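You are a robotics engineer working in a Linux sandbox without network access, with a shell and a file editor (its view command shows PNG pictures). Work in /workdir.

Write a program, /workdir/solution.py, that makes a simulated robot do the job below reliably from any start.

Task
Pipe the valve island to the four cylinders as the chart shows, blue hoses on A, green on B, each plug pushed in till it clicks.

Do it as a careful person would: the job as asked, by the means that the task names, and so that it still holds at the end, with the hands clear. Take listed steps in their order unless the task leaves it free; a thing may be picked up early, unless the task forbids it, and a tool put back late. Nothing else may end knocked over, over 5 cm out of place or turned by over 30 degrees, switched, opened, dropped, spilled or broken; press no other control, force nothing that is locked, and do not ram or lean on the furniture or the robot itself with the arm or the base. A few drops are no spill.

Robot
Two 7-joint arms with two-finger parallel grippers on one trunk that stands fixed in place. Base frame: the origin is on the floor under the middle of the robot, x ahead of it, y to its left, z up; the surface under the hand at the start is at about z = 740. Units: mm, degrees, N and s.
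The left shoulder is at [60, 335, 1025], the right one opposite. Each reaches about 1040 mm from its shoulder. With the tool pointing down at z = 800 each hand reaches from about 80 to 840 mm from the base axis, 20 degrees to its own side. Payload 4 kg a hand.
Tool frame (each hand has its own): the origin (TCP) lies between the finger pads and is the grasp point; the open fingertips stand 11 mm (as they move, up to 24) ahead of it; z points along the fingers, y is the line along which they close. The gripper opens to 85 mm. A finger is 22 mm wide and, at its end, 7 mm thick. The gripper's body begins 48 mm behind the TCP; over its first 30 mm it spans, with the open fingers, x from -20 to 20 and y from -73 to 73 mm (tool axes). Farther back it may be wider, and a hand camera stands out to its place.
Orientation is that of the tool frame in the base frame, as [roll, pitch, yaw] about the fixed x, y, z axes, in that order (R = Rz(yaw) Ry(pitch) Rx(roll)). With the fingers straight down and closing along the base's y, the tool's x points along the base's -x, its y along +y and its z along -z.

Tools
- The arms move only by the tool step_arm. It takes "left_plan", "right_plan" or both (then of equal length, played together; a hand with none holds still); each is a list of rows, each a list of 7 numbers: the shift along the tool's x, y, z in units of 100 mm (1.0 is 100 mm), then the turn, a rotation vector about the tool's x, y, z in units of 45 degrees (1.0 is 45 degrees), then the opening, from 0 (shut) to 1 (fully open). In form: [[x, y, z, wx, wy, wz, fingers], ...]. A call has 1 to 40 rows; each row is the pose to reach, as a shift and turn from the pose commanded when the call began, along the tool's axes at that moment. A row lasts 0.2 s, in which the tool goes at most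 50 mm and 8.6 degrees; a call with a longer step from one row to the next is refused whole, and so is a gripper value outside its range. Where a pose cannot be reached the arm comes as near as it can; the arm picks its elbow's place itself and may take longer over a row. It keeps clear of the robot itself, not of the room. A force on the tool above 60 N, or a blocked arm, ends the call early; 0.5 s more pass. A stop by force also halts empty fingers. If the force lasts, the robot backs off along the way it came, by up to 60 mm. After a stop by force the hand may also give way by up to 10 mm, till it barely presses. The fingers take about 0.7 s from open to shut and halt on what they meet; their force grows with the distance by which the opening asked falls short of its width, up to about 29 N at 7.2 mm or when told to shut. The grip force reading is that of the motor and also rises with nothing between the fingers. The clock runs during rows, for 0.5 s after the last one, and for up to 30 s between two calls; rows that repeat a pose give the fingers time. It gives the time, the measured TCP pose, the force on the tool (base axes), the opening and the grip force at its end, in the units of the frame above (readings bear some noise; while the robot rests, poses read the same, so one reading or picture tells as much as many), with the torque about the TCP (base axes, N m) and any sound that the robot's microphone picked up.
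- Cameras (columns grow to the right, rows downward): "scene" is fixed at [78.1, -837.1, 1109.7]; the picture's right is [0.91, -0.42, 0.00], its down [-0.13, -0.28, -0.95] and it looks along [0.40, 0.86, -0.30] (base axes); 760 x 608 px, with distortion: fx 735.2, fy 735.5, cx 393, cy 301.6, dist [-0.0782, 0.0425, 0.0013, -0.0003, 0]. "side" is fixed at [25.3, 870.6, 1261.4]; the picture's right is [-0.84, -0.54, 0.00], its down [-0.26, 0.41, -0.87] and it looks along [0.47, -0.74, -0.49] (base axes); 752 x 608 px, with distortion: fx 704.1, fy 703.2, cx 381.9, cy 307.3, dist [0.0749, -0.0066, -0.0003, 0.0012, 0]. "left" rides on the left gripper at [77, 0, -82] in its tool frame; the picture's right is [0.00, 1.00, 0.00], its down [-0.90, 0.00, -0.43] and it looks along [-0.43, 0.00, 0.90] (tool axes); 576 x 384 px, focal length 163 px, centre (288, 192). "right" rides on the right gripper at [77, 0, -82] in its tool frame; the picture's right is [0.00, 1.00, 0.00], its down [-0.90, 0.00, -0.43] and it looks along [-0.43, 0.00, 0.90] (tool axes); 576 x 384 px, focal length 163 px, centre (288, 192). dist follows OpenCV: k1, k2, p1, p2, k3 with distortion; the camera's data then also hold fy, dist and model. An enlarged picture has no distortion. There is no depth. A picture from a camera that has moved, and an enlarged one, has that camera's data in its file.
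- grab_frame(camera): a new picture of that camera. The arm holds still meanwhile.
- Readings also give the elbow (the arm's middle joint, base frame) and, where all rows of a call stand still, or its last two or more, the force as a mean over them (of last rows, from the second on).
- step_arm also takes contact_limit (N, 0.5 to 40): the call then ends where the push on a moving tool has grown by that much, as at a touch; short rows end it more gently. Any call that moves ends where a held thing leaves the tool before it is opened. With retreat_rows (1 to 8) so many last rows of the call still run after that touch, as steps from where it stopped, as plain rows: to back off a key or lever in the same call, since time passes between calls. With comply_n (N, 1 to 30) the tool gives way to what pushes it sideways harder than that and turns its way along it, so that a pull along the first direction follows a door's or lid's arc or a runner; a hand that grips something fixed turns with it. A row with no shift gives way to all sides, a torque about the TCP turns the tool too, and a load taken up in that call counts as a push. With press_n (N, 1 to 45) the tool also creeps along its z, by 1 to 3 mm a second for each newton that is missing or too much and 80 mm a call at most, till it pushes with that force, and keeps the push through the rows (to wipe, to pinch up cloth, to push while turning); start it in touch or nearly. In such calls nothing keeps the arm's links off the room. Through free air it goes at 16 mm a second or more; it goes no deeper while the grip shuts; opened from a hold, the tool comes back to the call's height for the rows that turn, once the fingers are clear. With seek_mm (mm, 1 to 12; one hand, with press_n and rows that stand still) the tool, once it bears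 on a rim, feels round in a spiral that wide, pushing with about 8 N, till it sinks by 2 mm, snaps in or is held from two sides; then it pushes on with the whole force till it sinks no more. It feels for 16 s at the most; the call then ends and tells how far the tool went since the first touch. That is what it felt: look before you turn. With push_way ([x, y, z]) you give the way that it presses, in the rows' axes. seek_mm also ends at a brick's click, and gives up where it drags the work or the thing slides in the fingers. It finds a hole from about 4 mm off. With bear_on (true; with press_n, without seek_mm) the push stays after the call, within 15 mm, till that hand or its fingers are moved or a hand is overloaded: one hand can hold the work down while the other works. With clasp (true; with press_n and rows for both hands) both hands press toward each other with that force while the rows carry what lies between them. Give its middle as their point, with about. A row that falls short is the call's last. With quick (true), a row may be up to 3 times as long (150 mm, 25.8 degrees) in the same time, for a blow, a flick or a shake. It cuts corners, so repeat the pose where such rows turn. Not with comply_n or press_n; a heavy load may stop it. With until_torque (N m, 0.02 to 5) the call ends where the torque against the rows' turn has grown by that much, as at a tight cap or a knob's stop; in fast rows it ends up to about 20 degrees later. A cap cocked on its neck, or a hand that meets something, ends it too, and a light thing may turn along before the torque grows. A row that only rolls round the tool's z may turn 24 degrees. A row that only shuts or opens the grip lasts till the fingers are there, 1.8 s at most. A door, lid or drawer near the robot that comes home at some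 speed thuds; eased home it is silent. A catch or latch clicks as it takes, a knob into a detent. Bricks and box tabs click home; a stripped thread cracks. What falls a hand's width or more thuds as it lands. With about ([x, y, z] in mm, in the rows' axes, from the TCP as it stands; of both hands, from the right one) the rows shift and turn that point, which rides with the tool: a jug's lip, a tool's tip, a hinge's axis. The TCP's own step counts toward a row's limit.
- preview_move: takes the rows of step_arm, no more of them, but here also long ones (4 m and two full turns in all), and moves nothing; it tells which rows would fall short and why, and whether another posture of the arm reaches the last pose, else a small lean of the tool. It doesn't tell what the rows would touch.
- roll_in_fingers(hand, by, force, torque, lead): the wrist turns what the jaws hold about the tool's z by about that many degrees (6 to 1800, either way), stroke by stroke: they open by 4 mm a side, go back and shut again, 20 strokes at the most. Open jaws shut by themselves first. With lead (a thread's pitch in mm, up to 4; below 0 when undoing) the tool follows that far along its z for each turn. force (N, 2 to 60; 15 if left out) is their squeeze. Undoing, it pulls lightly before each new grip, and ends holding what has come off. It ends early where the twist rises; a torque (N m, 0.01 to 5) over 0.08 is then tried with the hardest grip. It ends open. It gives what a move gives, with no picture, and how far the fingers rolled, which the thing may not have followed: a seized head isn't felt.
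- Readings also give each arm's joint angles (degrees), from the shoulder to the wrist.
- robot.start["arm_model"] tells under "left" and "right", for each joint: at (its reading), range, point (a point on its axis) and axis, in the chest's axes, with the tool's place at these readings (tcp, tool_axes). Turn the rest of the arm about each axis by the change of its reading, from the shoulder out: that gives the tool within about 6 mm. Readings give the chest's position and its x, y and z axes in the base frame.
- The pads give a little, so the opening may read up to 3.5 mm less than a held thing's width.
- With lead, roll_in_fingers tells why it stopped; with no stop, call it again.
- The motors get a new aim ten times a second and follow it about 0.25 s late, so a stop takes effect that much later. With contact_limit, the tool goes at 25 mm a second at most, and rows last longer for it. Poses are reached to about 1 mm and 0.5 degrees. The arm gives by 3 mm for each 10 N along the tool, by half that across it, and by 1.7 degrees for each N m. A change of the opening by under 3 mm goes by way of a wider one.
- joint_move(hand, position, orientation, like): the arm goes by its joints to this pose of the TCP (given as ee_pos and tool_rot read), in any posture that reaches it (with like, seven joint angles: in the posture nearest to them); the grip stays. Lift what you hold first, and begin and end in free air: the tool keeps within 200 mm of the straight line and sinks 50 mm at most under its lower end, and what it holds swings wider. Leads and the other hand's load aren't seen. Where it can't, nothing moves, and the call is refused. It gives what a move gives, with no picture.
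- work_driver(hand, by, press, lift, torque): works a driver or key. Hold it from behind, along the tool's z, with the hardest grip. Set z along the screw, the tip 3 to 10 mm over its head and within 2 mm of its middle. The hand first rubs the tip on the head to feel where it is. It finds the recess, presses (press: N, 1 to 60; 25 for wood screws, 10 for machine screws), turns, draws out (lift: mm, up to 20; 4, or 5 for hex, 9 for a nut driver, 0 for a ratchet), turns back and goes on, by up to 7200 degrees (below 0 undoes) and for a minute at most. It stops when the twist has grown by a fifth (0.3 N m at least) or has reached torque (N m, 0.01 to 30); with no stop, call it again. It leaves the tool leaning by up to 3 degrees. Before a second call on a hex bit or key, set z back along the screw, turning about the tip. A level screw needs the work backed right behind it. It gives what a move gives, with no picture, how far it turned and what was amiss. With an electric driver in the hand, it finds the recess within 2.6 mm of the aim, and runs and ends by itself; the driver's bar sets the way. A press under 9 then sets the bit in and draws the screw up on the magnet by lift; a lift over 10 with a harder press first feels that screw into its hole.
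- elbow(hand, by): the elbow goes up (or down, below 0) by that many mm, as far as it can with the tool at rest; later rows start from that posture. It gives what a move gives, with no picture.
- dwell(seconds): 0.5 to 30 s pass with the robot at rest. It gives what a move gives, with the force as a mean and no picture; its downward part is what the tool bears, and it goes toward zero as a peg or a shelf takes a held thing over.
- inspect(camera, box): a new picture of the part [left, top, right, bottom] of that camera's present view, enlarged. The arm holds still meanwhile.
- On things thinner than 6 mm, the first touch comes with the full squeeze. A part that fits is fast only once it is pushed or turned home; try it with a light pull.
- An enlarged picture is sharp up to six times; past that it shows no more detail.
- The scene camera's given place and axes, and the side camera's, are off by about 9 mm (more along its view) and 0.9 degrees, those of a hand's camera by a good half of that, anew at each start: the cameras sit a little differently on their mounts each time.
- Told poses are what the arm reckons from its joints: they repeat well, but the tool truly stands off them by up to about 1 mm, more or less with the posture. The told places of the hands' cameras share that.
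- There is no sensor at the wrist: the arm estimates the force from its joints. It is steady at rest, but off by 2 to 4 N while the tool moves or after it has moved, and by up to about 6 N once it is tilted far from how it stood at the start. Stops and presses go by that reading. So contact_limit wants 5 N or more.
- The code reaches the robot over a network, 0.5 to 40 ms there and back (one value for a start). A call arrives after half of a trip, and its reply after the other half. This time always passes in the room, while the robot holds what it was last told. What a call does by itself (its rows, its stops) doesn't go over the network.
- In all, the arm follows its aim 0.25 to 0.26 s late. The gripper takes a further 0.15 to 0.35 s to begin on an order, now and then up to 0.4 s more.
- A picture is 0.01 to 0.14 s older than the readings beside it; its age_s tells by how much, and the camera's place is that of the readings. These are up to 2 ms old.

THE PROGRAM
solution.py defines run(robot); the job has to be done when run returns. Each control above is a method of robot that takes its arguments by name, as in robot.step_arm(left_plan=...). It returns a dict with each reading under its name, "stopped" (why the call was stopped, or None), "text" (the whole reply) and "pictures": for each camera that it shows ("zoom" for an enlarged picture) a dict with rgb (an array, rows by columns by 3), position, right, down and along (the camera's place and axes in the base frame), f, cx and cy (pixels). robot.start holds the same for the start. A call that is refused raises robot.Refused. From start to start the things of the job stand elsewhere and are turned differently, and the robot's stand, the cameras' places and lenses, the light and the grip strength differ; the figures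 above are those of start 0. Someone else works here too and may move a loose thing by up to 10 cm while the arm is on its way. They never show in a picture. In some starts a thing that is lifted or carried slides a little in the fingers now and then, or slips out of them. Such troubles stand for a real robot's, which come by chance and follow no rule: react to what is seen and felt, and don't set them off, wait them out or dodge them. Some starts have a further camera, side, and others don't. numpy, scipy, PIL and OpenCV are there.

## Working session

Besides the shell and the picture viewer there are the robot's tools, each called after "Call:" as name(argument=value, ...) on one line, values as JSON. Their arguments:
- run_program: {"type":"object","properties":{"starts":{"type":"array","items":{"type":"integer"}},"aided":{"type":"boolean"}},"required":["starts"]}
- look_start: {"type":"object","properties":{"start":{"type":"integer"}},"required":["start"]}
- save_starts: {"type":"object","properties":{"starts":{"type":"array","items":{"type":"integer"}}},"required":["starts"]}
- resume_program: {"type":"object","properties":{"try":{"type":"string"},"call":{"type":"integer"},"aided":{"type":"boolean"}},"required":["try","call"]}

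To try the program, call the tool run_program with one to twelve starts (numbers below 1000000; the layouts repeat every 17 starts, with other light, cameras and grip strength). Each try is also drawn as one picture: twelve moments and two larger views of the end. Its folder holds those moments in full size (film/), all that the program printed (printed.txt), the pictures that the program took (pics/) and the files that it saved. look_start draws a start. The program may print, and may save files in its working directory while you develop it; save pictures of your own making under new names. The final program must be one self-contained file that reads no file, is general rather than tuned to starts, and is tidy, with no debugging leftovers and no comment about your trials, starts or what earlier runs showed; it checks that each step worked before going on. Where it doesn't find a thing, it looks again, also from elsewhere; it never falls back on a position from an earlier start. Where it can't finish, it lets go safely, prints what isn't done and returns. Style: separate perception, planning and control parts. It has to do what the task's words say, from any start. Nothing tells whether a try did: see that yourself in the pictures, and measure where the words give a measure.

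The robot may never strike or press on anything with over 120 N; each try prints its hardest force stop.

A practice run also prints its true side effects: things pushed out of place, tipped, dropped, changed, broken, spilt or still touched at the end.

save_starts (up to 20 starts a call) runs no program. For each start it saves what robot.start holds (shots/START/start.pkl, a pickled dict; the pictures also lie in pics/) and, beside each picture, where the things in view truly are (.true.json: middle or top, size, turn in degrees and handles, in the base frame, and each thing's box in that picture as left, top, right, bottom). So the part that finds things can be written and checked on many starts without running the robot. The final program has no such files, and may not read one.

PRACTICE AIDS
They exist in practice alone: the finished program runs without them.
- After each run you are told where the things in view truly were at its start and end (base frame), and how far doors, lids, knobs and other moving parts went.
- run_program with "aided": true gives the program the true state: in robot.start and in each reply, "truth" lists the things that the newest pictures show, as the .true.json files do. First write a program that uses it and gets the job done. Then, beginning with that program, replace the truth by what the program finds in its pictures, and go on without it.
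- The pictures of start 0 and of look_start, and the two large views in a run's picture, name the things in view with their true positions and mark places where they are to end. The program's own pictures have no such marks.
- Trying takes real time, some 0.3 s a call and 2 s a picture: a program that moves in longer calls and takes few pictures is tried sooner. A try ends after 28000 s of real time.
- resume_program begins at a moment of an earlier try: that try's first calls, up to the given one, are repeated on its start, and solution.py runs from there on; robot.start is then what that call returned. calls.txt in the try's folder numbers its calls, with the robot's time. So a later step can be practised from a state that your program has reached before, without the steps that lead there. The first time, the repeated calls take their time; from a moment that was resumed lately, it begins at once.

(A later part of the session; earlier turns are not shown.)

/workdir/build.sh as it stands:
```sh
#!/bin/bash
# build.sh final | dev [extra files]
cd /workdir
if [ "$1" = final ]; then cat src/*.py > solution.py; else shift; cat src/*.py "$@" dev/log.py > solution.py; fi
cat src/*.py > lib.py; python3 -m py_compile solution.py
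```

```bash
cd /workdir && cat src/e_plan.py src/f_arm.py
```

```text
# =============================================================================
# Planning
# =============================================================================

CARRY_HEIGHT = 67.0                         # of the fingertips, over plugs and cylinders
WORK_DEPTH = 245.0                          # of the table before the face, less a margin
WORK_HALF_WIDTH = 610.0

# The gripper's half depth and half width at some heights over the fingertips.
GRIPPER_SLICES = np.array([(0, 11, 18), (10, 11, 18), (11, 11, 24.5), (37, 13, 24.5),
                           (51, 19, 43), (72, 20, 55), (93, 38, 64), (140, 80, 64)])
GRIPPER_POINTS = np.vstack([
    grid([-1, 0, 1], np.linspace(-1, 1, 7), 1).reshape(-1, 3)
    * [*(np.interp(height, GRIPPER_SLICES[:, 0], half) for half in GRIPPER_SLICES.T[1:]), FINGER_REACH - height]
    for height in np.arange(0.0, 141.0, 4.0)])

# The manifold, its valves, the chart and the cylinders as boxes in the panel's frame.
FIXTURES = [((0, -125, -50), (110, 125, 61)), ((5, -117, -50), (110, 117, 88)), ((130, -240, -50), (300, 240, 280))] + [
    ((0, PORT_OFFSETS[port] - 44, -50), (105, PORT_OFFSETS[port] + 14, CYLINDER_HEIGHT)) for port in CYLINDER_PORTS]

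# Leans of the tool as (pitch, roll), the most upright first.
LEANS = sorted(itertools.product((0, 10, 20), (0, 5, -5, 10, -10, 15, -15, 20, -20, 25, -25, 30, -30)),
               key=lambda lean: 1.6 * lean[0] + abs(lean[1]))


def gripper_gap(scene, pose):
    """How near the gripper comes to the fixtures and the seated plugs."""
    plugs = [((-45, PORT_OFFSETS[port] - 8, 38), (0, PORT_OFFSETS[port] + 8, 54)) for port in scene.seated]
    low, high = np.moveaxis(np.array(FIXTURES + plugs, float), 1, 0)
    points = scene.panel.local(pose.world(GRIPPER_POINTS))[:, None]
    return float(np.maximum(low - points, points - high).max(axis=2).min())


def plan_grips(scene, handle):
    """The tool poses that pinch a handle clear of the fixtures, the most upright first."""
    height = handle.origin[2] - scene.panel.origin[2]
    perched = height > CYLINDER_HEIGHT
    for lean, roll in LEANS:
        pitch = lean + max(handle.pitch, -8.0)
        corner = (FINGER_HALF_WIDTH * abs(np.sin(np.radians(pitch)))
                  + (handle.radius + FINGER_THICKNESS) * abs(np.sin(np.radians(roll))))
        depth = min(5.0 if perched else 5.7, height - corner - 0.5 + 0.03 * abs(roll))
        pose = tool_pose(handle.origin, handle.heading, pitch, roll, (0, 0, FINGER_REACH - depth))
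        if depth > (-0.5 if handle.radius > TUBE_RADIUS else 0.9) and all(
                gripper_gap(scene, pose.advanced(z=-back)) > (-1.0 if perched else 2.0) for back in (0, 25, 50)):
            yield pose


def foreign_cover(view, handle, along):
    """For each place along a handle, the width in mm of other hoses beside and over it."""
    pixel = view.camera.local(handle.origin)[2] / view.focal
    across = np.arange(-handle.radius - 11.0, handle.radius + 11.1)
    patch = Frame(handle.origin, attitude(handle.heading)).world(grid(along, across, 0))
    inner = np.abs(across) <= handle.radius + 2.0 + 1.2 * pixel
    others = np.where(inner, presence(view, OTHER_COLOUR[handle.colour], patch), any_hose(view, patch))
    own = np.full(len(along), 2.0 * TUBE_RADIUS + 1.0)
    if handle.radius > TUBE_RADIUS:
        x, margin = along - GRIP_SETBACK, 2.0 + 4.0 * pixel
        own = np.select([np.abs(x) < BODY_HALF + margin, x > 0.0], [np.inf, 0.0], own)
    same = np.sum(presence(view, handle.colour, patch[:, inner]) > 0.6, axis=1)
    return np.sum(others > 0.6, axis=1) + np.maximum(same - own - 3.0 * pixel, 0.0)


def way_in(scene, view, handle):
    """How far along a handle the fingers can come down without meeting another hose, or None.

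    From there they slide to the handle and sweep aside whatever lies by it.
    """
    grip = next(plan_grips(scene, handle), None)
    if grip is None:
        return None
    along = np.arange(-60.0, 61.0)
    cover = foreign_cover(view, handle, along)
    for offset in (0, 6, -6, 12, -12, 18, -18, 24, -24, 30, -30, 36, -36, 42):
        if (cover[np.abs(along - offset) <= FINGER_HALF_WIDTH + 1.0].sum() <= 6.0
                and min(cover[(along - offset) // 24 == end].sum() for end in (-1, 0)) <= 25.0
                and (offset == 0 or gripper_gap(scene, grip.shifted(offset * level(handle.heading))) > 1.0)):
            return offset
    return None


def under_bows(scene, points):
    """How deep points lie in the ground that the fitted hoses hang over."""
    x, y = np.moveaxis(scene.panel.local(points)[..., :2], -1, 0)
    depth = np.zeros_like(x)
    for link in scene.bows:
        half_span, middle = np.ptp(PORT_OFFSETS[list(link)]) / 2.0, PORT_OFFSETS[list(link)].mean()
        reach = BODY_HALF + TAIL + np.sqrt((0.46 * TUBE_LENGTH) ** 2 - min(half_span, 140.0) ** 2) + 20.0
        spread = (np.abs(x / reach) ** 3 + np.abs((y - middle) / (half_span + 25.0)) ** 3) ** (1.0 / 3.0)
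        depth = np.maximum(depth, (1.0 - spread) * min(reach, half_span + 25.0))
    return depth


def count_near(places, place):
    return sum(distance(place[:2], other[:2]) < 15.0 for other in places)


def choose_start(scene, links, side, setbacks, any_side):
    """The plug to begin a hose with, and its port; None twice if there is none.

    The hoses nearest to the face go first and make the widest, shallowest bows, so
    that few bows hang over loose hoses. The end for the valve goes first, which leaves
    the other end out in the open. The setbacks are places where a try has failed.
    """
    choices = [(np.inf, None, None)]
    for colour in COLOURS:
        same = [link for link in links if COLOURS[link[0] % 2] == colour]
        plugs = scene.coloured(colour) if same else []
        for plug in plugs + [scene.hidden_end(plug) for plug in plugs if plug.mate is None]:
            link = max(same, key=lambda ports: np.ptp(PORT_OFFSETS[list(ports)]))
            near, far = scene.panel.local([plug.origin, plug.tube[-1]])
            port = max(link) if far[1] > near[1] else min(link)
            way = unit(far - near) * TUBE_LENGTH / 2.0
            middle = near + way if plug.seen else far - way
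            if side * middle[1] > 0.0 or any_side:
                hindered = not plug.seen or way_in(scene, scene.view, plug.handle) is None
                choices.append((-middle[0] / 100.0 + 1.0 * hindered + 5.0 * (port == link[1])
                                + 0.7 * count_near(setbacks, plug.origin) + 9.0 * (side * middle[1] < 0.0), plug, port))
    return min(choices, key=lambda choice: choice[0])[1:]


def choose_end(scene, anchor, before, patient):
    """The free plug of the hose in a port, and whether it surely is that hose's."""
    ends = scene.free_ends(anchor, before) + [(np.inf, None)] * 2
    (cost, plug), (next_cost, _) = ends[:2]
    if cost > 8.0:
        return scene.hidden_end(seated_plug(scene.panel, anchor)), False
    return plug, cost < (4.0 if patient else -5.0) and next_cost - cost > 8.0


def lookout_for(scene, plug):
    """A place in the panel's frame to look down on a plug and its hose from."""
    x, y, _ = scene.panel.local(0.7 * plug.origin + 0.3 * plug.tube[-1])
    return float(np.clip(x - 20.0, -230.0, -10.0)), float(np.clip(y, -480.0, 480.0))


def free_spot(scene, side):
    """A bare place on the table beside the row."""
    spots = grid(np.arange(-160, 61, 10), side * np.arange(370, 521, 10), 0).reshape(-1, 3)
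    merit = np.minimum(scene.room()(scene.panel.world(spots)), 55.0) - 0.02 * np.linalg.norm(spots, axis=1)
    return scene.panel.world(spots[np.argmax(merit)])


def lifted(panel, pose):
    """The pose drawn back along the fingers to the height for carrying."""
    rise = max(panel.origin[2] + CARRY_HEIGHT + FINGER_REACH - pose.origin[2], 25.0)
    return pose.advanced(z=rise / pose.axes[2, 2])


def setback(held):
    """How far a held plug's middle is ahead of the fingers' middle."""
    return -held.origin[0]


def presenting(held, mouth, gap):
    """The tool pose that holds the plug in line with a port, its tip so far before it."""
    upright = mouth.axes @ FINGERS_DOWN
    turn, _ = Rotation.align_vectors([mouth.axes[:, 0], UP], [upright @ held.axes[:, 0], UP], [1e4, 1.0])
    axes = turn.as_matrix() @ upright
    return Frame(mouth.world([-gap, 0, 0]) - axes @ held.world([TIP, 0, 0]), axes)


def carry_path(panel, grip, goal):
    """Waypoints from a grip to a pose before a port, over the plugs that are seated."""
    def before_face(pose, depth):
        return pose.shifted(-panel.axes[:, 0] * max(panel.local(pose.origin)[0] + depth, 0.0))

    start, end = lifted(panel, grip), lifted(panel, goal)
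    return [start, before_face(start, 75.0), before_face(end, 75.0), end, goal]


@dataclass
class Shift:
    """Take a hose by a handle and move it so that a plug comes to lie free."""
    handle: Handle
    goal: Frame

    def tool_goal(self, handle, grip):
        """Where a hand that has this grip on the handle has to go."""
        return self.goal.carry(Frame(handle.origin, attitude(handle.heading, handle.pitch)).adopt(grip))


def hose_handles(scene, plug, anchored):
    """The handles on a plug's hose that the gripper can get at."""
    handles = [end.handle for end in (plug, plug.mate) if end is not None and end.seen]
    line = plug.tube
    for i in range(3, len(line) - (14 if anchored else 3), 2):
        heading = (heading_of(line[i - 2] - line[i + 2]) + 90.0) % 180.0 - 90.0
        handles.append(Handle(np.r_[line[i, :2], scene.panel.origin[2] + TUBE_RADIUS], attitude(heading),
                              plug.colour, TUBE_RADIUS))
    return [handle for handle in handles
            if presence(scene.view, plug.colour, handle.world(grid([-5, 0, 5], [-1, 1], 0))).mean() > 0.2
            and any(plan_grips(scene, handle))]


def plan_shift(scene, plug, handles, anchor, setbacks):
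    """The best shift of a hose that frees its plug, or None.

    The handle swings round the plug and then draws it along. The plug follows a
    pull well, but a push or a sideways move only from a handle close to it.
    The anchor is the port that holds the hose's other end, if any.
    """
    panel, room = scene.panel, scene.room(but=plug)
    turns, ways, lengths = grid(np.arange(-60, 61, 15), np.arange(0, 360, 15), np.arange(30, 301, 15)).reshape(-1, 3).T
    landings = plug.origin + lengths[:, None] * level(ways)
    headings = plug.heading + turns

    def trespass(points):
        x, y = np.abs(panel.local(points) - [200.0, 0, 0]).T[:2] - [[200.0], [0.0]]
        return np.maximum.reduce([np.minimum(70.0 - x, 350.0 - y), x - WORK_DEPTH, y - WORK_HALF_WIDTH, 0.0 * x])

    clearance = np.min([room(landings + x * level(headings)) for x in (-14, -3, 8, 16)], axis=0)
    landing_cost = (6.0 * (1.0 - ramp(clearance, 10.0, 22.0)) + 1.5 * (1.0 - ramp(clearance, 22.0, 36.0))
                    + trespass(landings) / 5.0 + np.minimum(under_bows(scene, landings) / 8.0, 3.0)
                    + lengths / 100.0 + np.abs(turns) / 150.0
                    + np.maximum(np.abs(wrap(headings - panel.heading)) - 105.0, 0.0) / 10.0)
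    best, best_cost = None, np.inf
    for handle in handles:
        length = distance(handle.origin[:2], plug.origin[:2])
        outward = heading_of(handle.origin - plug.origin) + turns
        goals = landings + length * level(outward)
        along, across = lengths * level(ways - outward).T[:2]
        lag = np.minimum(np.abs(across), length ** 3 / 30000.0) + np.maximum(-along, 0.0) * length / 300.0
        cost = (landing_cost + lag / 8.0 + trespass(goals) + length / 200.0
                + under_bows(scene, handle.origin) / 25.0 + under_bows(scene, goals) / 25.0
                + 2.0 * count_near(setbacks, handle.origin) + 5.0 * (way_in(scene, scene.view, handle) is None))
        if anchor is not None:
            span = np.linalg.norm(goals - panel.mouth(anchor).world([-60, 0, 0]), axis=1)
            cost = cost + np.maximum(span - (TUBE_LENGTH - length - 35.0), 0.0) / 3.0
        else:
            far_ends = landings + (TUBE_LENGTH + 2.0 * TAIL) * level(outward)
            cost = cost + np.maximum(trespass(far_ends) - 110.0, 0.0) * ramp(length, 60.0, 150.0) / 8.0
        i = np.argmin(cost)
        if cost[i] < best_cost:
            goal = Frame(np.r_[goals[i, :2], panel.origin[2] + handle.radius + 1.5],
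                         attitude(handle.heading + turns[i]))
            best, best_cost = Shift(handle, goal), cost[i]
    return best if best_cost < 40.0 else None
# =============================================================================
# Control
# =============================================================================

SAFE_HEIGHT = 160.0                         # of the TCP over the table, clear of the valves


class Arm:
    """One arm with its gripper and camera, and the panel as this arm reckons it."""

    # Elbow out and wrist turned over: the hand can then face to either side.
    POSTURE = (-65, 35, -100, 85, -146, -101, -30)

    def __init__(self, robot, name):
        self.robot, self.name, self.side = robot, name, SIDES[name]
        self.reply = robot.start
        self.opening = self.width
        self.sounds = []
        self.mount = np.zeros(6)
        self.panel = None
        picture = robot.grab_frame(camera=name)["pictures"][name]
        self.lens = View(picture, self.pose.adopt(camera_frame(picture)), self.mount)   # in the tool's frame

    # ---- Readings ----

    def reading(self, key):
        return np.array(self.reply[f"{self.name}_{key}"], float)

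    @property
    def pose(self):
        axes = Rotation.from_euler("xyz", self.reading("tool_rot"), degrees=True).as_matrix()
        return Frame(self.reading("ee_pos"), axes)

    @property
    def width(self):
        return float(self.reading("grip_width"))

    @property
    def holds_plug(self):
        return self.opening == 0.0 and 2.0 * BODY_FLAT - 3.0 < self.width < 2.0 * BODY_RADIUS + 1.5

    @property
    def table_z(self):
        return TABLE_Z if self.panel is None else self.panel.origin[2]

    @property
    def in_posture(self):
        turn, bend, twist = self.reading("joint angles")[:3]
        return bend > 12.0 and abs(turn) < 100.0 and -130.0 < twist < -30.0

    def look(self, point, zoom):
        """A picture round a point, enlarged so many times."""
        full = np.array(self.lens.rgb.shape[1::-1])
        size = np.round(full / zoom)
        corner = np.clip(np.round(self.lens.project(self.pose.local(point)) - size / 2), 0, full - size)
        reply = self.robot.inspect(camera=self.name, box=[int(v) for v in (*corner, *(corner + size))])
        return View(reply["pictures"]["zoom"], self.pose.carry(self.lens.told), self.mount)

    # ---- Moves ----

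    def note(self, reply):
        self.reply = reply
        if reply.get("heard"):
            self.sounds.append(str(reply["heard"]))
        return not reply["stopped"]

    def rows(self, start, poses):
        grip = float(np.clip(self.opening / FULL_OPENING, 0.0, 1.0))
        return [[*(start.local(pose.origin) / 100.0).tolist(),
                 *(to_rotvec(start.axes.T @ pose.axes) / 45.0).tolist(), grip] for pose in poses]

    def move(self, *waypoints, opening=None, speed=220.0, rest=0, **options):
        """Go through the waypoints and rest for so many rows. False if stopped early."""
        if opening is not None:
            self.opening = opening
        poses = interpolate([self.pose, *waypoints], 0.2 * speed) + [waypoints[-1]] * rest
        while poses:
            start = self.pose
            poses = interpolate([start, poses[0]], 48.0) + poses[1:]
            part = list(itertools.takewhile(lambda pose: turn_between(start, pose) < 170.0, poses[:40]))
            plan = {f"{self.name}_plan": self.rows(start, part)}
            if not self.note(self.robot.step_arm(**plan, **options)):
                return False
            poses = poses[len(part):]
        return True

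    def pinch(self, opening):
        return self.move(self.pose, opening=opening, rest=1)

    def reaches(self, *waypoints):
        plan = {f"{self.name}_plan": self.rows(self.pose, waypoints)}
        return "fall short" not in self.robot.preview_move(**plan)["text"]

    def visit(self, point, heading, pitch=0.0, spot=(0.0, 0.0, 0.0), opening=None):
        """Bring a spot of the tool to a point in free air, leaning if the reach needs it."""
        for lean, roll in ((0, 0), (0, 12), (0, -12), (14, 0), (14, 14), (14, -14), (-12, 0), (0, 24), (0, -24)):
            pose = tool_pose(point, heading, pitch + lean, roll, spot)
            if self.reaches(pose):
                return self.move(pose, opening=opening, rest=3)
        return False

    def rise(self):
        """Draw the fingers back till they are above everything, slipping off a hose that hangs on them."""
        for retreat in (50.0, 50.0, -30.0, 0.0):
            pose = self.pose
            rise = self.table_z + SAFE_HEIGHT - pose.origin[2]
            if rise < 3.0 or self.move(pose.advanced(z=rise / pose.axes[2, 2]), contact_limit=12.0):
                return
            self.move(self.pose.advanced(retreat, 15.0), opening=self.opening + 10.0, contact_limit=12.0)

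    def park(self, afresh=False):
        """Go out of the way; afresh, also into the working posture."""
        pose = tool_pose([470.0, self.side * 500.0, 1090.0], 0.0)
        if afresh or not self.in_posture or not self.reaches(pose):
            if self.pose.origin[2] < self.table_z + 240.0 and self.reaches(self.pose.shifted(120.0 * UP)):
                self.move(self.pose.shifted(120.0 * UP))
            self.take_posture(pose, self.POSTURE)
        elif distance(self.pose.origin, pose.origin) > 20.0:
            self.move(pose)

    def take_posture(self, pose, joints):
        """Swing to a pose in the posture nearest to these joint angles."""
        angles = Rotation.from_matrix(pose.axes).as_euler("xyz", degrees=True)
        try:
            return self.note(self.robot.joint_move(hand=self.name, position=pose.origin.tolist(),
                                                   orientation=angles.tolist(), like=[float(j) for j in joints]))
        except self.robot.Refused:
            return False


def turn_between(a, b):
    return float(np.linalg.norm(to_rotvec(a.axes.T @ b.axes)))


def interpolate(waypoints, stride):
    """Poses along the waypoints, each within one row's reach of the one before."""
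    poses = []
    for a, b in zip(waypoints, waypoints[1:]):
        turn = to_rotvec(a.axes.T @ b.axes)
        count = int(max(distance(a.origin, b.origin) / stride, np.linalg.norm(turn) / 8.3)) + 1
        poses += [Frame(a.origin + (b.origin - a.origin) * share, a.axes @ from_rotvec(turn * share))
                  for share in np.arange(1, count + 1) / count]
    return poses
```

```bash
cd /workdir && cat src/g_skills.py src/h_job.py; cat dev/log.py; cat sum.py
```

```text
# ---- Getting to know the place -------------------------------------------------

# Places to look down from, in the panel's frame, for the left arm.
LOOKOUTS = ((-160, 220), (-130, 400), (-150, 40), (-30, 340), (-230, 260), (-150, -130))


def look_over(arm, x, y):
    """A wide view of the table from above this place in the panel's frame."""
    place = arm.panel.world([x, y, 420.0])
    if not (arm.visit(place, arm.panel.heading, spot=arm.lens.camera.origin, opening=PLUG_OPENING) and arm.in_posture):
        arm.park(afresh=True)
        arm.visit(place, arm.panel.heading, spot=arm.lens.camera.origin, opening=PLUG_OPENING)
    return arm.look(arm.panel.world([x + 40.0, y, 0]), 2.0)


def spot_panel(arm):
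    """Find the row of ports roughly."""
    arm.visit([500.0, arm.side * 100.0, 1080.0], 0.0)
    for x, y in ((400, 0), (400, 120), (400, -120), (480, 0), (320, 0), (540, 60)):
        if arm.visit([x, y, 1030.0], 0.0, 32.0, opening=FULL_OPENING):
            arm.panel = find_panel(arm.look([x + 170.0, y, TABLE_Z + PORT_HEIGHT], 1.6), TABLE_Z)
            if arm.panel is not None:
                return True
    return False


def feel_table(arm):
    """Measure the table's height with a light touch."""
    spot = free_spot(Scene(look_over(arm, -130.0, arm.side * 380.0), arm.panel), arm.side)
    touch = tool_pose(spot + FINGER_REACH * UP, arm.panel.heading)
    if arm.reaches(touch.shifted(100.0 * UP), touch):
        arm.move(touch.shifted(100.0 * UP), touch.shifted(25.0 * UP), opening=15.0)
        if not arm.move(touch.shifted(-25.0 * UP), speed=10.0, contact_limit=7.0):
            arm.panel = arm.panel.shifted((arm.pose.origin[2] - touch.origin[2]) * UP)
        arm.move(touch.shifted(100.0 * UP))


def calibrate(arm):
    """Fit the panel and the camera's mount to views of the rings from several sides."""
    sightings, angles = [], set()
    for y, heading in ((30, 0), (110, 70), (170, -70), (235, 0), (130, 0), (200, -50), (60, 50)):
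        panel = arm.panel
        if arm.visit(panel.world([-95, arm.side * y, 100]), panel.heading + arm.side * heading, opening=FULL_OPENING):
            seen = sight_rings(arm.look(panel.world([0, arm.side * y, PORT_HEIGHT]), 2.0), panel)
            if len(seen) >= 2:
                sightings += seen
                angles.add((np.sign(heading), y))
        if len(angles) >= 4 and len(dict(angles)) == 3:
            panel, mount, miss = adjust(panel, arm.mount, sightings, arm.table_z)
            if miss < 1.5:
                arm.panel, arm.mount = panel, mount
                return True
    return False


def read_labels(arm, attempt):
    """Pictures of the labels on this arm's two cylinders, by their ports A."""
    panel, y = arm.panel, arm.side * 231.0
    arm.rise()
    arm.visit(panel.world([-10 - 25 * attempt, y - 30 * attempt * arm.side, 160]), panel.heading, 10.0 + 10.0 * attempt,
              opening=FULL_OPENING)
    view = arm.look(panel.world([5, y, 55]), 3.0)
    return {port: cylinder_label(view, panel, port) for port in CYLINDER_PORTS if PORT_OFFSETS[port] * y > 0}


def read_chart(arm, attempt):
    """Pictures of the chart's four names, or None."""
    panel = arm.panel
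    places = ((-10, 0, 280, 52), (-40, 70, 300, 50), (-30, -60, 240, 58), (-70, 0, 300, 56))
    for x, y, z, pitch in places[attempt:] + places[:attempt]:
        if arm.visit(panel.world([x, arm.side * y, z]), panel.heading, pitch, opening=FULL_OPENING):
            words = chart_words(arm.look(panel.world([170, 0, 110]), 1.6))
            if words is not None:
                return words
    return None


# ---- Handling a hose -----------------------------------------------------------

def look_down(arm, thing):
    """A close view from straight above, or None if it is out of reach."""
    if arm.visit(thing.origin + 200.0 * UP, thing.heading, spot=arm.lens.camera.origin):
        return arm.look(thing.origin, 3.5)
    return None


def examine(arm, scene, plug):
    """A plug's exact pose and a view of it from above; None if it is no longer there."""
    above = look_down(arm, plug)
    plug = above and find_again(above, plug, scene.view)
    if plug is None or not arm.visit(plug.origin + 115.0 * UP, plug.heading):
        return None, above
    return measure_plug(above, arm.look(plug.origin, 5.0), plug, arm.table_z), above


def take(arm, handle, grip, offset):
    """Come down so far along a handle, slide to it and shut the fingers.

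    Gives False, with the hand clear, if that fails.
    """
    opening = PLUG_OPENING if handle.radius > TUBE_RADIUS else TUBE_OPENING
    entry = grip.shifted(offset * level(handle.heading))
    if (arm.move(entry.advanced(z=-100.0), entry.advanced(z=-52.0), opening=opening, speed=150.0)
            and arm.move(entry.advanced(z=-17.0), speed=25.0, contact_limit=12.0)):
        arm.move(entry, speed=25.0, contact_limit=10.0)
        if offset and entry.local(arm.pose.origin)[2] > -5.0:
            arm.move(grip, speed=25.0, contact_limit=12.0)
        if distance(arm.pose.origin, grip.origin) < 5.0:
            arm.pinch(0.0)
            if 1.72 * handle.radius - 2.5 < arm.width < 2.0 * handle.radius + 1.5:
                return True
    let_go(arm, opening)
    return False


def take_plug(arm, plug, grip, offset):
    """Grip a plug and see how it sits. Gives it in the tool's frame, or None with the hand clear."""
    if not take(arm, plug.handle, grip, offset):
        return None
    for tries_left in (2, 1, 0):
        held = grip.adopt(replace(plug, axes=attitude(plug.heading, plug.pitch)))
        held = held_plug(arm, arm.look(arm.pose.world(held.origin), 4.0), held)
        if held is None or not arm.holds_plug:
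            break
        if 0.8 < setback(held) < 9.0 or not tries_left:
            return held
        arm.pinch(PLUG_OPENING)
        arm.move(arm.pose.shifted((setback(held) - GRIP_SETBACK - 1.5) * level(plug.heading)), contact_limit=12.0)
        arm.pinch(0.0)
    let_go(arm)
    return None


def held_plug(arm, view, held):
    plug = measure_held(view, arm.pose.carry(held))
    return plug and arm.pose.adopt(plug)


def let_go(arm, opening=PLUG_OPENING):
    if arm.opening != opening:
        arm.pinch(opening)
    arm.rise()


def set_down(arm, pose):
    """Carry what the hand holds gently to a pose on the table, and let go of it.

    If the hose holds the hand back on the way, it is laid down there.
    """
    path = carry_path(arm.panel, arm.pose, pose)
    if not arm.move(*path[:-1], pose.advanced(z=-20.0), contact_limit=16.0):
        pose = arm.pose.shifted(20.0 * unit(path[0].origin - arm.pose.origin - UP) + (pose.origin[2] - arm.pose.origin[2]) * UP)
    if arm.width > 1.0:
        arm.move(pose, speed=25.0, contact_limit=7.0)
    let_go(arm, 30.0)


def shift_hose(arm, scene, shift):
    """Carry out a shift. False if its handle could not be taken."""
    handle = shift.handle
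    if handle.radius > TUBE_RADIUS:
        plug, view = examine(arm, scene, Plug(handle.origin, handle.axes, handle.colour).advanced(GRIP_SETBACK))
        handle = plug and plug.handle
    else:
        view = look_down(arm, handle)
        handle = view and find_tube(view, handle)
    offset = handle and way_in(scene, view, handle)
    if handle is None or (offset is None and under_bows(scene, handle.origin) > 0.0):
        return False
    for grip in itertools.islice(plan_grips(scene, handle), 8):
        goal = shift.tool_goal(handle, grip)
        if arm.reaches(grip, *carry_path(arm.panel, grip, goal)):
            if not take(arm, handle, grip, offset or 0):
                return False
            set_down(arm, goal)
            return True
    return False


def line_up(arm, held, port):
    """Aim the held plug at a port by sight. Gives the plug in the tool's frame (or None) and the port's mouth."""
    mouth = arm.panel.mouth(port)
    for _ in range(3):
        if not arm.move(presenting(held, mouth, 8.0), speed=25.0, rest=2, contact_limit=12.0) and not arm.holds_plug:
            break
        view = arm.look(mouth.world([-24, 0, 0]), 4.0)
        before, held = held, held_plug(arm, view, held)
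        if held is None or not -0.5 < setback(held) < 14.0 or abs(held.pitch) > 28.0:
            break
        ring = find_ring(view, arm.panel, port, 5.0, likeness=0.6)
        if ring is not None:
            sight = unit(ring - view.camera.origin)
            mouth = replace(mouth, origin=ring + sight * (sight @ (arm.panel.mouths[port] - ring)))
        if distance(held.world([TIP, 0, 0]), before.world([TIP, 0, 0])) < 2.5:
            return held, mouth
    return None, mouth


def enter(arm, held, mouth):
    """Bring the stem into the bore, feeling for it if the tip meets the rim."""
    def inside():
        return mouth.local(arm.pose.carry(held).world([TIP, 0, 0]))[0] > 4.0

    arm.move(presenting(held, mouth, 2.5), speed=20.0, rest=1)
    arm.move(presenting(held, mouth, 1.0), presenting(held, mouth, -7.0), speed=10.0, contact_limit=8.0)
    if arm.holds_plug and not inside():
        arm.move(arm.pose, rest=1, press_n=16.0, seek_mm=4.0, push_way=(mouth.axes[:, 0] @ arm.pose.axes).tolist())
    return arm.holds_plug and inside()


def push_home(arm):
    """Push the plug in till it clicks, then try it with a light pull."""
    inward = arm.panel.axes[:, 0]
    for force in (17.0, 23.0, 30.0):
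        arm.move(arm.pose.shifted(26.0 * inward), speed=12.0, contact_limit=force)
        home = arm.pose
        press = max(-arm.reading("ft_force") @ inward, 0.0)
        arm.move(home.shifted(-(0.4 * press + 4.5) * inward), speed=20.0, rest=2)
        if not arm.holds_plug:
            break
        if (home.origin - arm.pose.origin) @ inward < 2.5 and "snap" in " ".join(arm.sounds):
            return arm.move(arm.pose.shifted(2.5 * inward))
    return False


def seat(arm, held, port):
    """Carry the held plug to its port, seat it and let go. If that fails, the hand keeps its grip."""
    arm.sounds.clear()
    lift, *path = carry_path(arm.panel, arm.pose, presenting(held, arm.panel.mouth(port), 15.0))
    if setback(held) < -0.5 or not (arm.move(lift, contact_limit=16.0) and arm.move(*path, speed=120.0)):
        return False
    for _ in range(3):
        held, mouth = line_up(arm, held, port)
        if held is None:
            break
        if enter(arm, held, mouth) and push_home(arm):
            let_go(arm, RELEASE_OPENING)
            return True
        if not arm.holds_plug:
            break
        arm.move(presenting(held, mouth, 13.0), speed=20.0, contact_limit=20.0)
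    return False


def push_further(arm, port, out):
    """Grip a plug that stands so far out of its port, and push it home."""
    handle = seated_plug(arm.panel, port).advanced(-out).handle
    grip = tool_pose(handle.origin, handle.heading, spot=(0, 0, FINGER_REACH - 5.0))
    arm.sounds.clear()
    done = take(arm, handle, grip, 0) and push_home(arm)
    let_go(arm, RELEASE_OPENING)
    return done


def check_ports(arm, ports):
    """For each of these ports, how far its plug stands out; None if it has no plug."""
    found = {}
    for x in (-70.0, -25.0, -120.0):
        for group in np.arange(len(PORT_OFFSETS)).reshape(-1, 4):
            unsure = [port for port in group if port in ports and not is_home(found.get(port))]
            y = PORT_OFFSETS[group].mean()
            if unsure and arm.visit(arm.panel.world([x, y, 260.0]), arm.panel.heading, spot=arm.lens.camera.origin):
                view = arm.look(arm.panel.world([-15, y, PORT_HEIGHT]), 4.0)
                for port in unsure:
                    out = standing_out(view, arm.panel, port)
                    found[int(port)] = found.get(port) if out is None else out
    return found


def is_home(out):
    return out is not None and out < 2.0


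# =============================================================================
# The job
# =============================================================================

ROUNDS_PER_HOSE = 12


class Job:
    def __init__(self, robot):
        self.arms = [Arm(robot, name) for name in SIDES]
        self.links = []                     # (valve port, cylinder port) for each hose
        self.seated = set()

    def get_ready(self):
        """Find the panel, calibrate both cameras on it and read which ports belong together."""
        for arm in self.arms:
            arm.park(afresh=True)
        for attempt in range(3):
            labels = {}
            for arm, other in zip(self.arms[::-1], self.arms):
                other.park()
                if not arm.mount.any():
                    arm.panel = other.panel if other.mount.any() else None
                    if arm.panel is None and not spot_panel(arm):
                        continue
                    feel_table(arm)
                    if not calibrate(arm):
                        continue
                labels.update(read_labels(arm, attempt))
            words = read_chart(self.arms[0], attempt) if len(labels) == len(CYLINDER_PORTS) else None
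            order = words and match_words(words, [labels[port] for port in CYLINDER_PORTS])
            if order:
                self.links = [(valve + b, CYLINDER_PORTS[cylinder] + b)
                              for valve, cylinder in zip(VALVE_PORTS, order) for b in (0, 1)]
                return True
        return False

    def open_links(self, arm):
        return [link for link in self.links
                if PORT_OFFSETS[link[1]] * arm.side > 0 and not self.seated.issuperset(link)]

    def pipe_side(self, arm):
        """Fit the hoses of the cylinders on this arm's side, looking afresh before each move."""
        setbacks, before, looks, hint = [], None, 0, None
        for _ in range(ROUNDS_PER_HOSE * len(self.open_links(arm))):
            x, y = LOOKOUTS[looks % len(LOOKOUTS)]
            view = look_over(arm, *(hint if hint and looks % 2 else (x, arm.side * y)))
            links = self.open_links(arm)
            if not links:
                return
            scene = Scene(view, arm.panel, self.seated, self.links)
            anchor, port = next((ports for link in links for ports in (link, link[::-1])
                                 if ports[0] in self.seated), (None, None))
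            if anchor is None:
                plug, port = choose_start(scene, links, arm.side, setbacks, looks >= len(LOOKOUTS))
                sure, before = plug is not None and plug.seen, scene
            else:
                plug, sure = choose_end(scene, anchor, before, looks >= 2)
            looks += 1
            if sure:
                if self.fit(arm, scene, plug, port, anchor, setbacks):
                    self.seated.add(port)
                    setbacks = []
                looks = 0
            elif plug is not None:
                hint = lookout_for(scene, plug)
                if looks > (1 if anchor is None else 3) and self.make_room(arm, scene, plug, anchor, setbacks):
                    looks = 0

    def fit(self, arm, scene, seen, port, anchor, setbacks):
        """Seat a plug in a port. One that cannot be gripped where it lies is moved instead."""
        plug, view = examine(arm, scene, seen)
        failures = count_near(setbacks, seen.origin)
        setbacks.append(seen.origin)
        offset = plug and way_in(scene, view, plug.handle)
        if plug is not None and (failures % 4 == 3 if offset is None else failures % 3 != 2):
            for grip in itertools.islice(plan_grips(scene, plug.handle), 12):
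                goal = presenting(grip.adopt(plug), arm.panel.mouth(port), 0.0)
                if arm.reaches(grip, *carry_path(arm.panel, grip, goal)):
                    held = take_plug(arm, plug, grip, offset or 0)
                    if held is None or seat(arm, held, port):
                        return held is not None
                    aside = plan_shift(scene, plug, [plug.handle], anchor, [])
                    if arm.width > 1.0:
                        set_down(arm, aside.tool_goal(plug.handle, grip) if aside else grip)
                    else:
                        let_go(arm)
                    return False
        if failures or (plug is not None and anchor is not None):
            self.make_room(arm, scene, seen, anchor, setbacks)
        return False

    @staticmethod
    def make_room(arm, scene, plug, anchor, setbacks):
        """Shift a plug's hose so that the plug lies free."""
        handles = hose_handles(scene, plug, anchor is not None)
        for _ in range(3):
            shift = plan_shift(scene, plug, handles, anchor, setbacks)
            if shift is None:
                break
            setbacks.append(shift.handle.origin)
            if shift_hose(arm, scene, shift):
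                return True
        if not plug.seen:
            setbacks.append(plug.origin)
        return False

    def check_side(self, arm):
        """See that every plug on this arm's side is home, and push in any that is not."""
        ports = [port for link in self.links if PORT_OFFSETS[link[1]] * arm.side > 0 for port in link]
        for port, out in check_ports(arm, self.seated.intersection(ports)).items():
            if out is None or not (is_home(out) or push_further(arm, port, out)):
                self.seated.discard(port)

    def do(self):
        if not self.get_ready():
            return
        for arm, other in zip(self.arms, self.arms[::-1]):
            other.park()
            self.pipe_side(arm)
            self.check_side(arm)

    def finish(self):
        for arm in self.arms:
            arm.park()
        print("open", [link for arm in self.arms for link in self.open_links(arm)])


def run(robot):
    job = Job(robot)
    job.do()
    job.finish()

# ---------------- dev wrapper ----------------
import time as _time, pickle as _pickle, traceback as _tb
np.set_printoptions(precision=1,suppress=True,linewidth=220)
_LOG=[None,0,0]; _TMAX=1400
def log(*a):
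    if _LOG[0] is None: _LOG[0]=open('log.txt','w')
    _LOG[0].write(' '.join(('%.2f'%x if isinstance(x,(float,np.floating)) else str(x)) for x in a)+'\n'); _LOG[0].flush()
class Spy:
    def __init__(s,r): s.r=r; s.start=r.start; s.Refused=r.Refused; s.n=0; s.t0=_time.time(); _LOG[0]=None
    def __getattr__(s,k):
        f=getattr(s.r,k)
        def g(**kw):
            s.n+=1; _LOG[1]=s.n
            try: r=f(**kw)
            except s.r.Refused as e:
                log('  #%d %s REFUSED %s'%(s.n,k,e)); raise
            s.last=r
            if r.get('t',0)>_TMAX: raise TimeoutError('dev limit')
            h=kw.get('hand') or ('left' if 'left_plan' in kw else 'right' if 'right_plan' in kw else None)
            if k=='preview_move':
                if 'short' in r['text']: log('  #%d preview'%s.n,r['text'][22:130])
            elif h: log('  #%d %s %s t%.0f/%.0f'%(s.n,k[:5],h[0],r['t'],_time.time()-s.t0),np.array(r[h+'_ee_pos']),np.round(r[h+'_tool_rot']).astype(int),'F',np.array(r[h+'_ft_force']),'g',r[h+'_grip_width'],'j',np.round(r[h+'_joint angles']).astype(int),r.get('heard') or '',(r['stopped'] or '').replace('the force on the tool changed by as much as was asked','CONTACT').split('; the commanded')[0][:140])
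            return r
        return g
_look=Arm.look
def _spy_look(self,point,zoom):
    v=_look(self,point,zoom); r=self.robot.last; pic=dict(r['pictures']['zoom'])
    pic['rgb']=cv2.imencode('.jpg',pic['rgb'][:,:,::-1],[cv2.IMWRITE_JPEG_QUALITY,97,cv2.IMWRITE_JPEG_SAMPLING_FACTOR,cv2.IMWRITE_JPEG_SAMPLING_FACTOR_444])[1].tobytes()
    import sys; pic['position']=v.told.origin; pic['right'],pic['down'],pic['along']=v.told.axes.T
    who=sys._getframe(1).f_code.co_name; v.n=self.robot.n
    _pickle.dump(dict(n=v.n,pic=pic,mount=self.mount,who=who,arm=self.name,point=np.array(point),pose=(self.pose.origin,self.pose.axes),width=self.width,table=self.table_z,panel=self.panel and (self.panel.origin,self.panel.axes),truth=r.get('truth')),open('views.pkl','ab'))
    log('  #%d look %s'%(v.n,who))
    return v
Arm.look=_spy_look
def _f(x):
    if isinstance(x,Shift): return 'Shift(%s r%.0f -> %s)'%(_f(x.handle),x.handle.radius,_f(x.goal))
    if isinstance(x,Frame):
        o=x.origin if _P[0] is None or x.origin[2]<500 or isinstance(x,Panel) else _P[0].local(x.origin)
        return '%s<%.1f %.1f %.1f h%.1f p%.1f>'%(getattr(x,'colour','')[:1]+('' if getattr(x,'seen',1) else '?'),*o,x.heading,x.pitch)
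    if isinstance(x,Scene): return 'Scene#%d(%d plugs,%d paired)'%(x.view.n,len(x.plugs),sum(p.mate is not None for p in x.plugs))
    if isinstance(x,dict): return ' '.join('%s:%s'%(k,_f(v)) for k,v in x.items())
    if isinstance(x,View): return '#%d'%x.n
    if isinstance(x,(list,tuple)): return '('+','.join(_f(y) for y in x[:4])+')'
    if isinstance(x,(float,np.floating)): return '%.2f'%x
    if isinstance(x,np.ndarray) and x.size>8: return 'arr'
    return str(x)
_P=[None]
def _trace(name,owner=None,extra=None):
    f=getattr(owner,name) if owner else globals()[name]
    def g(*a,**k):
        if a and isinstance(a[0],Arm): _P[0]=a[0].panel
        r=f(*a,**k); log('@%d'%_LOG[1],name,_f(r),_f(extra(*a)) if extra else ''); return r
    if owner: setattr(owner,name,g)
    else: globals()[name]=g
for _n in 'look_over choose_end check_ports push_further take_plug adjust match_words read_chart choose_start examine plan_shift shift_hose enter push_home find_tube'.split(): _trace(_n)
_trace('feel_table',extra=lambda a:a.panel); _trace('spot_panel',extra=lambda a:a.panel)
_trace('take',extra=lambda a,h,g,e:(a.width,g.local(a.pose.origin),'in %s'%e,'roll %.0f pitch %.0f'%(np.degrees(np.arcsin(g.axes[2,1])),-g.pitch)))
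_trace('line_up',extra=lambda a,h,p:(h,p)); _trace('seat',extra=lambda *a:a[2]); _trace('free_ends',Scene)
_fin=Job.finish
def _finish(job):
    a=job.arms[1]
    if a.panel is not None and a.robot.start.get('truth') is not None:
        a.visit(a.panel.world([-170,0,400]),0,spot=a.lens.camera.origin); got=[]
        for y in (230,-230):
            a.look(a.panel.world([-60,y,0]),3.2)
            T=a.robot.last['truth']; T=T['things'] if isinstance(T,dict) else T
            for t in T:
                if 'air hose' in t['name']:
                    C=a.panel.local(t['corners']); P=np.argmin(abs(PORT_OFFSETS-C[:,1:2]),1)
                    got.append([t['name'][0],*{int(p) if np.linalg.norm(c-[-29,PORT_OFFSETS[p],46])<5 else -1 for p,c in zip(P,C)}])
        a.look(a.panel.world([-90,0,0]),2.0)
        want={('bg'[l[0]%2],*sorted(l)) for l in [(4,2),(5,3),(6,0),(7,1),(8,14),(9,15),(10,12),(11,13)]}
        got={(g[0],*sorted(g[1:])) for g in got}
        log('@ RESULT','OK' if got==want else 'BAD %s'%sorted(got-want))
    _fin(job)
Job.finish=_finish
_run=run
def run(robot):
    try: _run(Spy(robot))
    except Exception: log(_tb.format_exc()); print('DEV CRASH',_tb.format_exc()[-300:])
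import sys,glob,re
for d in sorted(glob.glob('runs/%s_*'%sys.argv[1]),key=lambda d:int(d.split('start')[1])):
    L=open(d+'/log.txt').read().splitlines(); o=[]; t=0
    for l in L:
        m=re.search(r' t(\d+)/',l)
        if m: t=m.group(1)
        w=l.split()
        if not w: continue
        if l.startswith('@'):
            n=w[0]
            if w[1]=='seat': o.append(w[3] if w[2]=='True' else 'FAIL%s%s'%(w[3],n))
            elif w[1]=='RESULT': o.append(' '.join(w[2:]))
            elif w[1]=='shift_hose': o.append('shift'+w[2][0]+n)
            elif w[1]=='take' and w[2]=='True':
                m=re.search(r'in (\S+),roll (\S+) pitch ([-\d]+)',l); s=''.join(k+v for k,v in zip('irp',m.groups()) if abs(int(v))>5)
                if s: o.append('['+s+']')
            elif w[2] in('False','None','()') and w[1]!='feel_table' or w[2].startswith('(None'): o.append('no-'+w[1]+n)
        elif l.startswith('  #'):
            if 'joint' in w[1] and int(w[0][1:])>6: o.append('J'+w[0])
            elif 'stopped' in l and 'CONTACT' not in l or 'REFUSED' in l: o.append('STOP'+w[0])
            elif re.search(r'\] (?!snap|stopped)[a-z]+ ',l.split(' j ')[-1]) and ' j ' in l: o.append('SOUND'+w[0])
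        elif 'Error' in l: o.append(l[:80])
    print(d[5:],'t'+str(t),' '.join(o[:70]))
```

```bash
cd /workdir && ./build.sh dev && ls runs | tail -8; cat off.py; cat show.py; cat lg.sh; cat src/c_chart.py
```

```text
009_start1
009_start7
010_start1
010_start10
010_start16
010_start2
010_start6
010_start9
import pickle,glob,sys,time
from lib import *
import lib
np.set_printoptions(precision=1,suppress=True,linewidth=220)
def records(d):
    f=open(d+'/views.pkl','rb'); out=[]
    while True:
        try: out.append(pickle.load(f))
        except EOFError: return out
def view(r,mount=None):
    pic=dict(r['pic']); pic['rgb']=cv2.imdecode(np.frombuffer(pic['rgb'],np.uint8),1)[:,:,::-1]
    v=View(pic,camera_frame(pic),r['mount'] if mount is None else mount); v.r=r; v.panel=Panel(*r['panel'][:2]) if r['panel'] else None; v.pose=Frame(*r['pose']); return v
def tile(ims,cols,out='tmp/a.png',w=None):
    if w: ims=[cv2.resize(i,(w,int(i.shape[0]*w/i.shape[1])),interpolation=cv2.INTER_AREA) for i in ims]
    H=max(i.shape[0] for i in ims);W=max(i.shape[1] for i in ims)
    ims=[np.pad(i if i.ndim==3 else np.dstack([i]*3),((0,H-i.shape[0]),(0,W-i.shape[1]),(0,0))) for i in ims]
    ims+=[ims[0]*0]*(-len(ims)%cols)
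    cv2.imwrite(out,np.vstack([np.hstack(ims[i:i+cols]) for i in range(0,len(ims),cols)])[:,:,::-1])
def txt(im,s,p=(4,16)):
    im=np.ascontiguousarray(im); cv2.putText(im,str(s),tuple(int(x) for x in p),0,0.55,(255,0,0),1,cv2.LINE_AA); return im
def draw_scene(v,sc,k=1):
    im=cv2.resize(v.rgb,None,fx=k,fy=k); P=lambda x:np.round((v.project(x)+.5)*k-.5).astype(np.int32)
    for i,p in enumerate(sc.plugs):
        cv2.polylines(im,[P(p.world([[-12,8,0],[12,8,0],[26,0,0],[12,-8,0],[-12,-8,0]]))],True,(255,0,0),1)
        if p.tube is not None: cv2.polylines(im,[P(p.tube)],False,[(255,255,0),(255,0,255),(255,255,255),(0,0,0),(255,128,0)][i%5] if p.mate else (255,0,0),1)
    return im
def draw_fit(v,p,half=30,size=240):
    im=v.rgb.copy()
    for sh,h in ((lib.BODY_SHAPE,(lib.STEM_SHAPE,lib.TAIL_SHAPE)),(lib.STEM_SHAPE,(lib.BODY_SHAPE,))):
        for q in v.project(p.world(outline(v,p,sh,h)[0])): cv2.circle(im,tuple(int(round(x)) for x in q),0 if v.focal/v.camera.local(p.origin)[2]<6 else 1,(255,0,0),-1)
    c=v.project(p.world([5,0,0])); r=int(half*v.focal/v.camera.local(p.origin)[2])
    return cv2.resize(cv2.getRectSubPix(im,(2*r,2*r),tuple(float(x) for x in np.clip(c,0,[575,383]))),(size,size),interpolation=cv2.INTER_AREA)
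def draw_shift(im,v,plug,sh):
    P=lambda x:tuple(np.round(v.project(x)).astype(int).tolist())
    if sh is None: return im
    cv2.arrowedLine(im,P(sh.handle.origin),P(sh.goal.origin),(255,0,0),2)
    q=sh.goal.carry(sh.handle.adopt(plug)); cv2.line(im,P(q.world([-19,0,0])),P(q.world([26,0,0])),(255,255,0),3)
    return im
from off import *
# show.py cols width dir:n,n,n dir:n
ims=[]
for a in sys.argv[3:]:
    d,ns=a.split(':'); R={r['n']:r for r in records(glob.glob('runs/%s_start%s'%tuple(d.split('/')))[0])}
    for n in ns.split(','):
        n=int(n); n=sorted(R)[n] if n<0 else max(k for k in R if k<=n); ims.append(txt(view(R[n]).rgb.copy(),'%s #%d %s'%(d,n,R[n]['who'])))
tile(ims,int(sys.argv[1]),w=int(sys.argv[2]))
#!/bin/bash
# lg.sh run start from to
awk -v a=$3 -v b=$4 '{n=$1; gsub(/[#@]/,"",n); if(n+0>=a&&n+0<=b)print}' runs/$1_start$2/log.txt | grep -v " look " | sed -E 's/ +/ /g; s/\/[0-9]+ / /; s/step_ //' | if [ -z "$5" ]; then sed -E 's/ j \[[^]]*\]//'; else cat; fi | cut -c1-200
# ---- The chart and the labels -------------------------------------------------

def chart_lines(view, colour):
    """The ends (left, right) of the chart's four lines of a colour, from the top, or None."""
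    count, labels = cv2.connectedComponents((view.tints[colour] > 0.22).astype(np.uint8))
    lines = []
    for label in np.flatnonzero(np.bincount(labels.ravel(), minlength=count) > 100)[1:]:
        pixels = np.argwhere(labels == label)[:, ::-1].astype(float)
        middle = pixels.mean(axis=0)
        spread, ways = np.linalg.eigh(np.cov(pixels.T))
        if spread[1] > 200.0 and spread[1] > 80.0 * spread[0]:
            ends = middle + np.outer([-1, 1], ways[:, 1]) * np.sqrt(3.0 * spread[1])
            lines.append(ends[np.argsort(-view.rays(ends)[:, 1])])
    lines.sort(key=lambda ends: -view.rays(ends.mean(axis=0))[2])
    return np.array(lines[:4]) if len(lines) >= 4 else None


def chart_words(view):
    """Pictures of the names that the chart's lines lead to from valves 1 to 4, or None."""
    lines = [chart_lines(view, colour) for colour in COLOURS]
    if any(found is None for found in lines):
        return None
    ends = np.mean(lines, axis=0).reshape(-1, 2)
    ideal = np.array([[end, row] for row in range(4) for end in (0, 1)], float)
    warp, _ = cv2.findHomography(ideal, ends)
    if warp is None or np.abs(cv2.perspectiveTransform(ideal[None], warp)[0] - ends).max() > 3.0:
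        return None
    words = []
    for row in range(4):
        cell = np.dstack(np.meshgrid(np.linspace(1.15, 1.82, 150), row + np.linspace(-0.36, 0.36, 60)))
        patch = sample(view.tints["grey"], cv2.perspectiveTransform(cell, warp))
        ink = 1.0 - patch / (cv2.morphologyEx(patch, cv2.MORPH_CLOSE, np.ones((21, 21))) + 1.0)
        _, _, stats, _ = cv2.connectedComponentsWithStats((ink > 0.5 * np.percentile(ink, 98)).astype(np.uint8))
        letters = np.array([(x, y, x + w, y + h) for x, y, w, h, _ in stats[1:] if 15 < h < 52 and x > 0])
        if len(letters) == 0:
            return None
        (left, top), (right, bottom) = letters[:, :2].min(axis=0), letters[:, 2:].max(axis=0)
        words.append(np.pad(ink[top:bottom, left:right], 2))
    return words


def cylinder_label(view, panel, port):
    """An upright picture, 2 pixels to the mm, of the pale letters on a cylinder's top."""
    middle = PORT_OFFSETS[port:port + 2].mean()
    top = grid(np.arange(28.0, -2.0, -0.5), middle + np.arange(30.0, -30.0, -0.5), CYLINDER_HEIGHT)
    return cv2.GaussianBlur(view.tint_at("grey", panel.world(top)), (0, 0), 0.9)


def word_likeness(word, label):
    sizes = itertools.product(range(64, 106, 2), range(16, 40, 2))
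    return max(cv2.matchTemplate(label, cv2.resize(word, size, interpolation=cv2.INTER_AREA),
                                 cv2.TM_CCOEFF_NORMED).max() for size in sizes)


def match_words(words, labels):
    """For each valve the number of its cylinder, or None if the names do not match clearly."""
    likeness = np.array([[word_likeness(word, label) for label in labels] for word in words])
    orders = sorted(((likeness[range(4), order].sum(), order)
                     for order in itertools.permutations(range(4))), reverse=True)
    (best, order), (second, _) = orders[:2]
    return order if best > 2.6 and best - second > 0.2 else None
```

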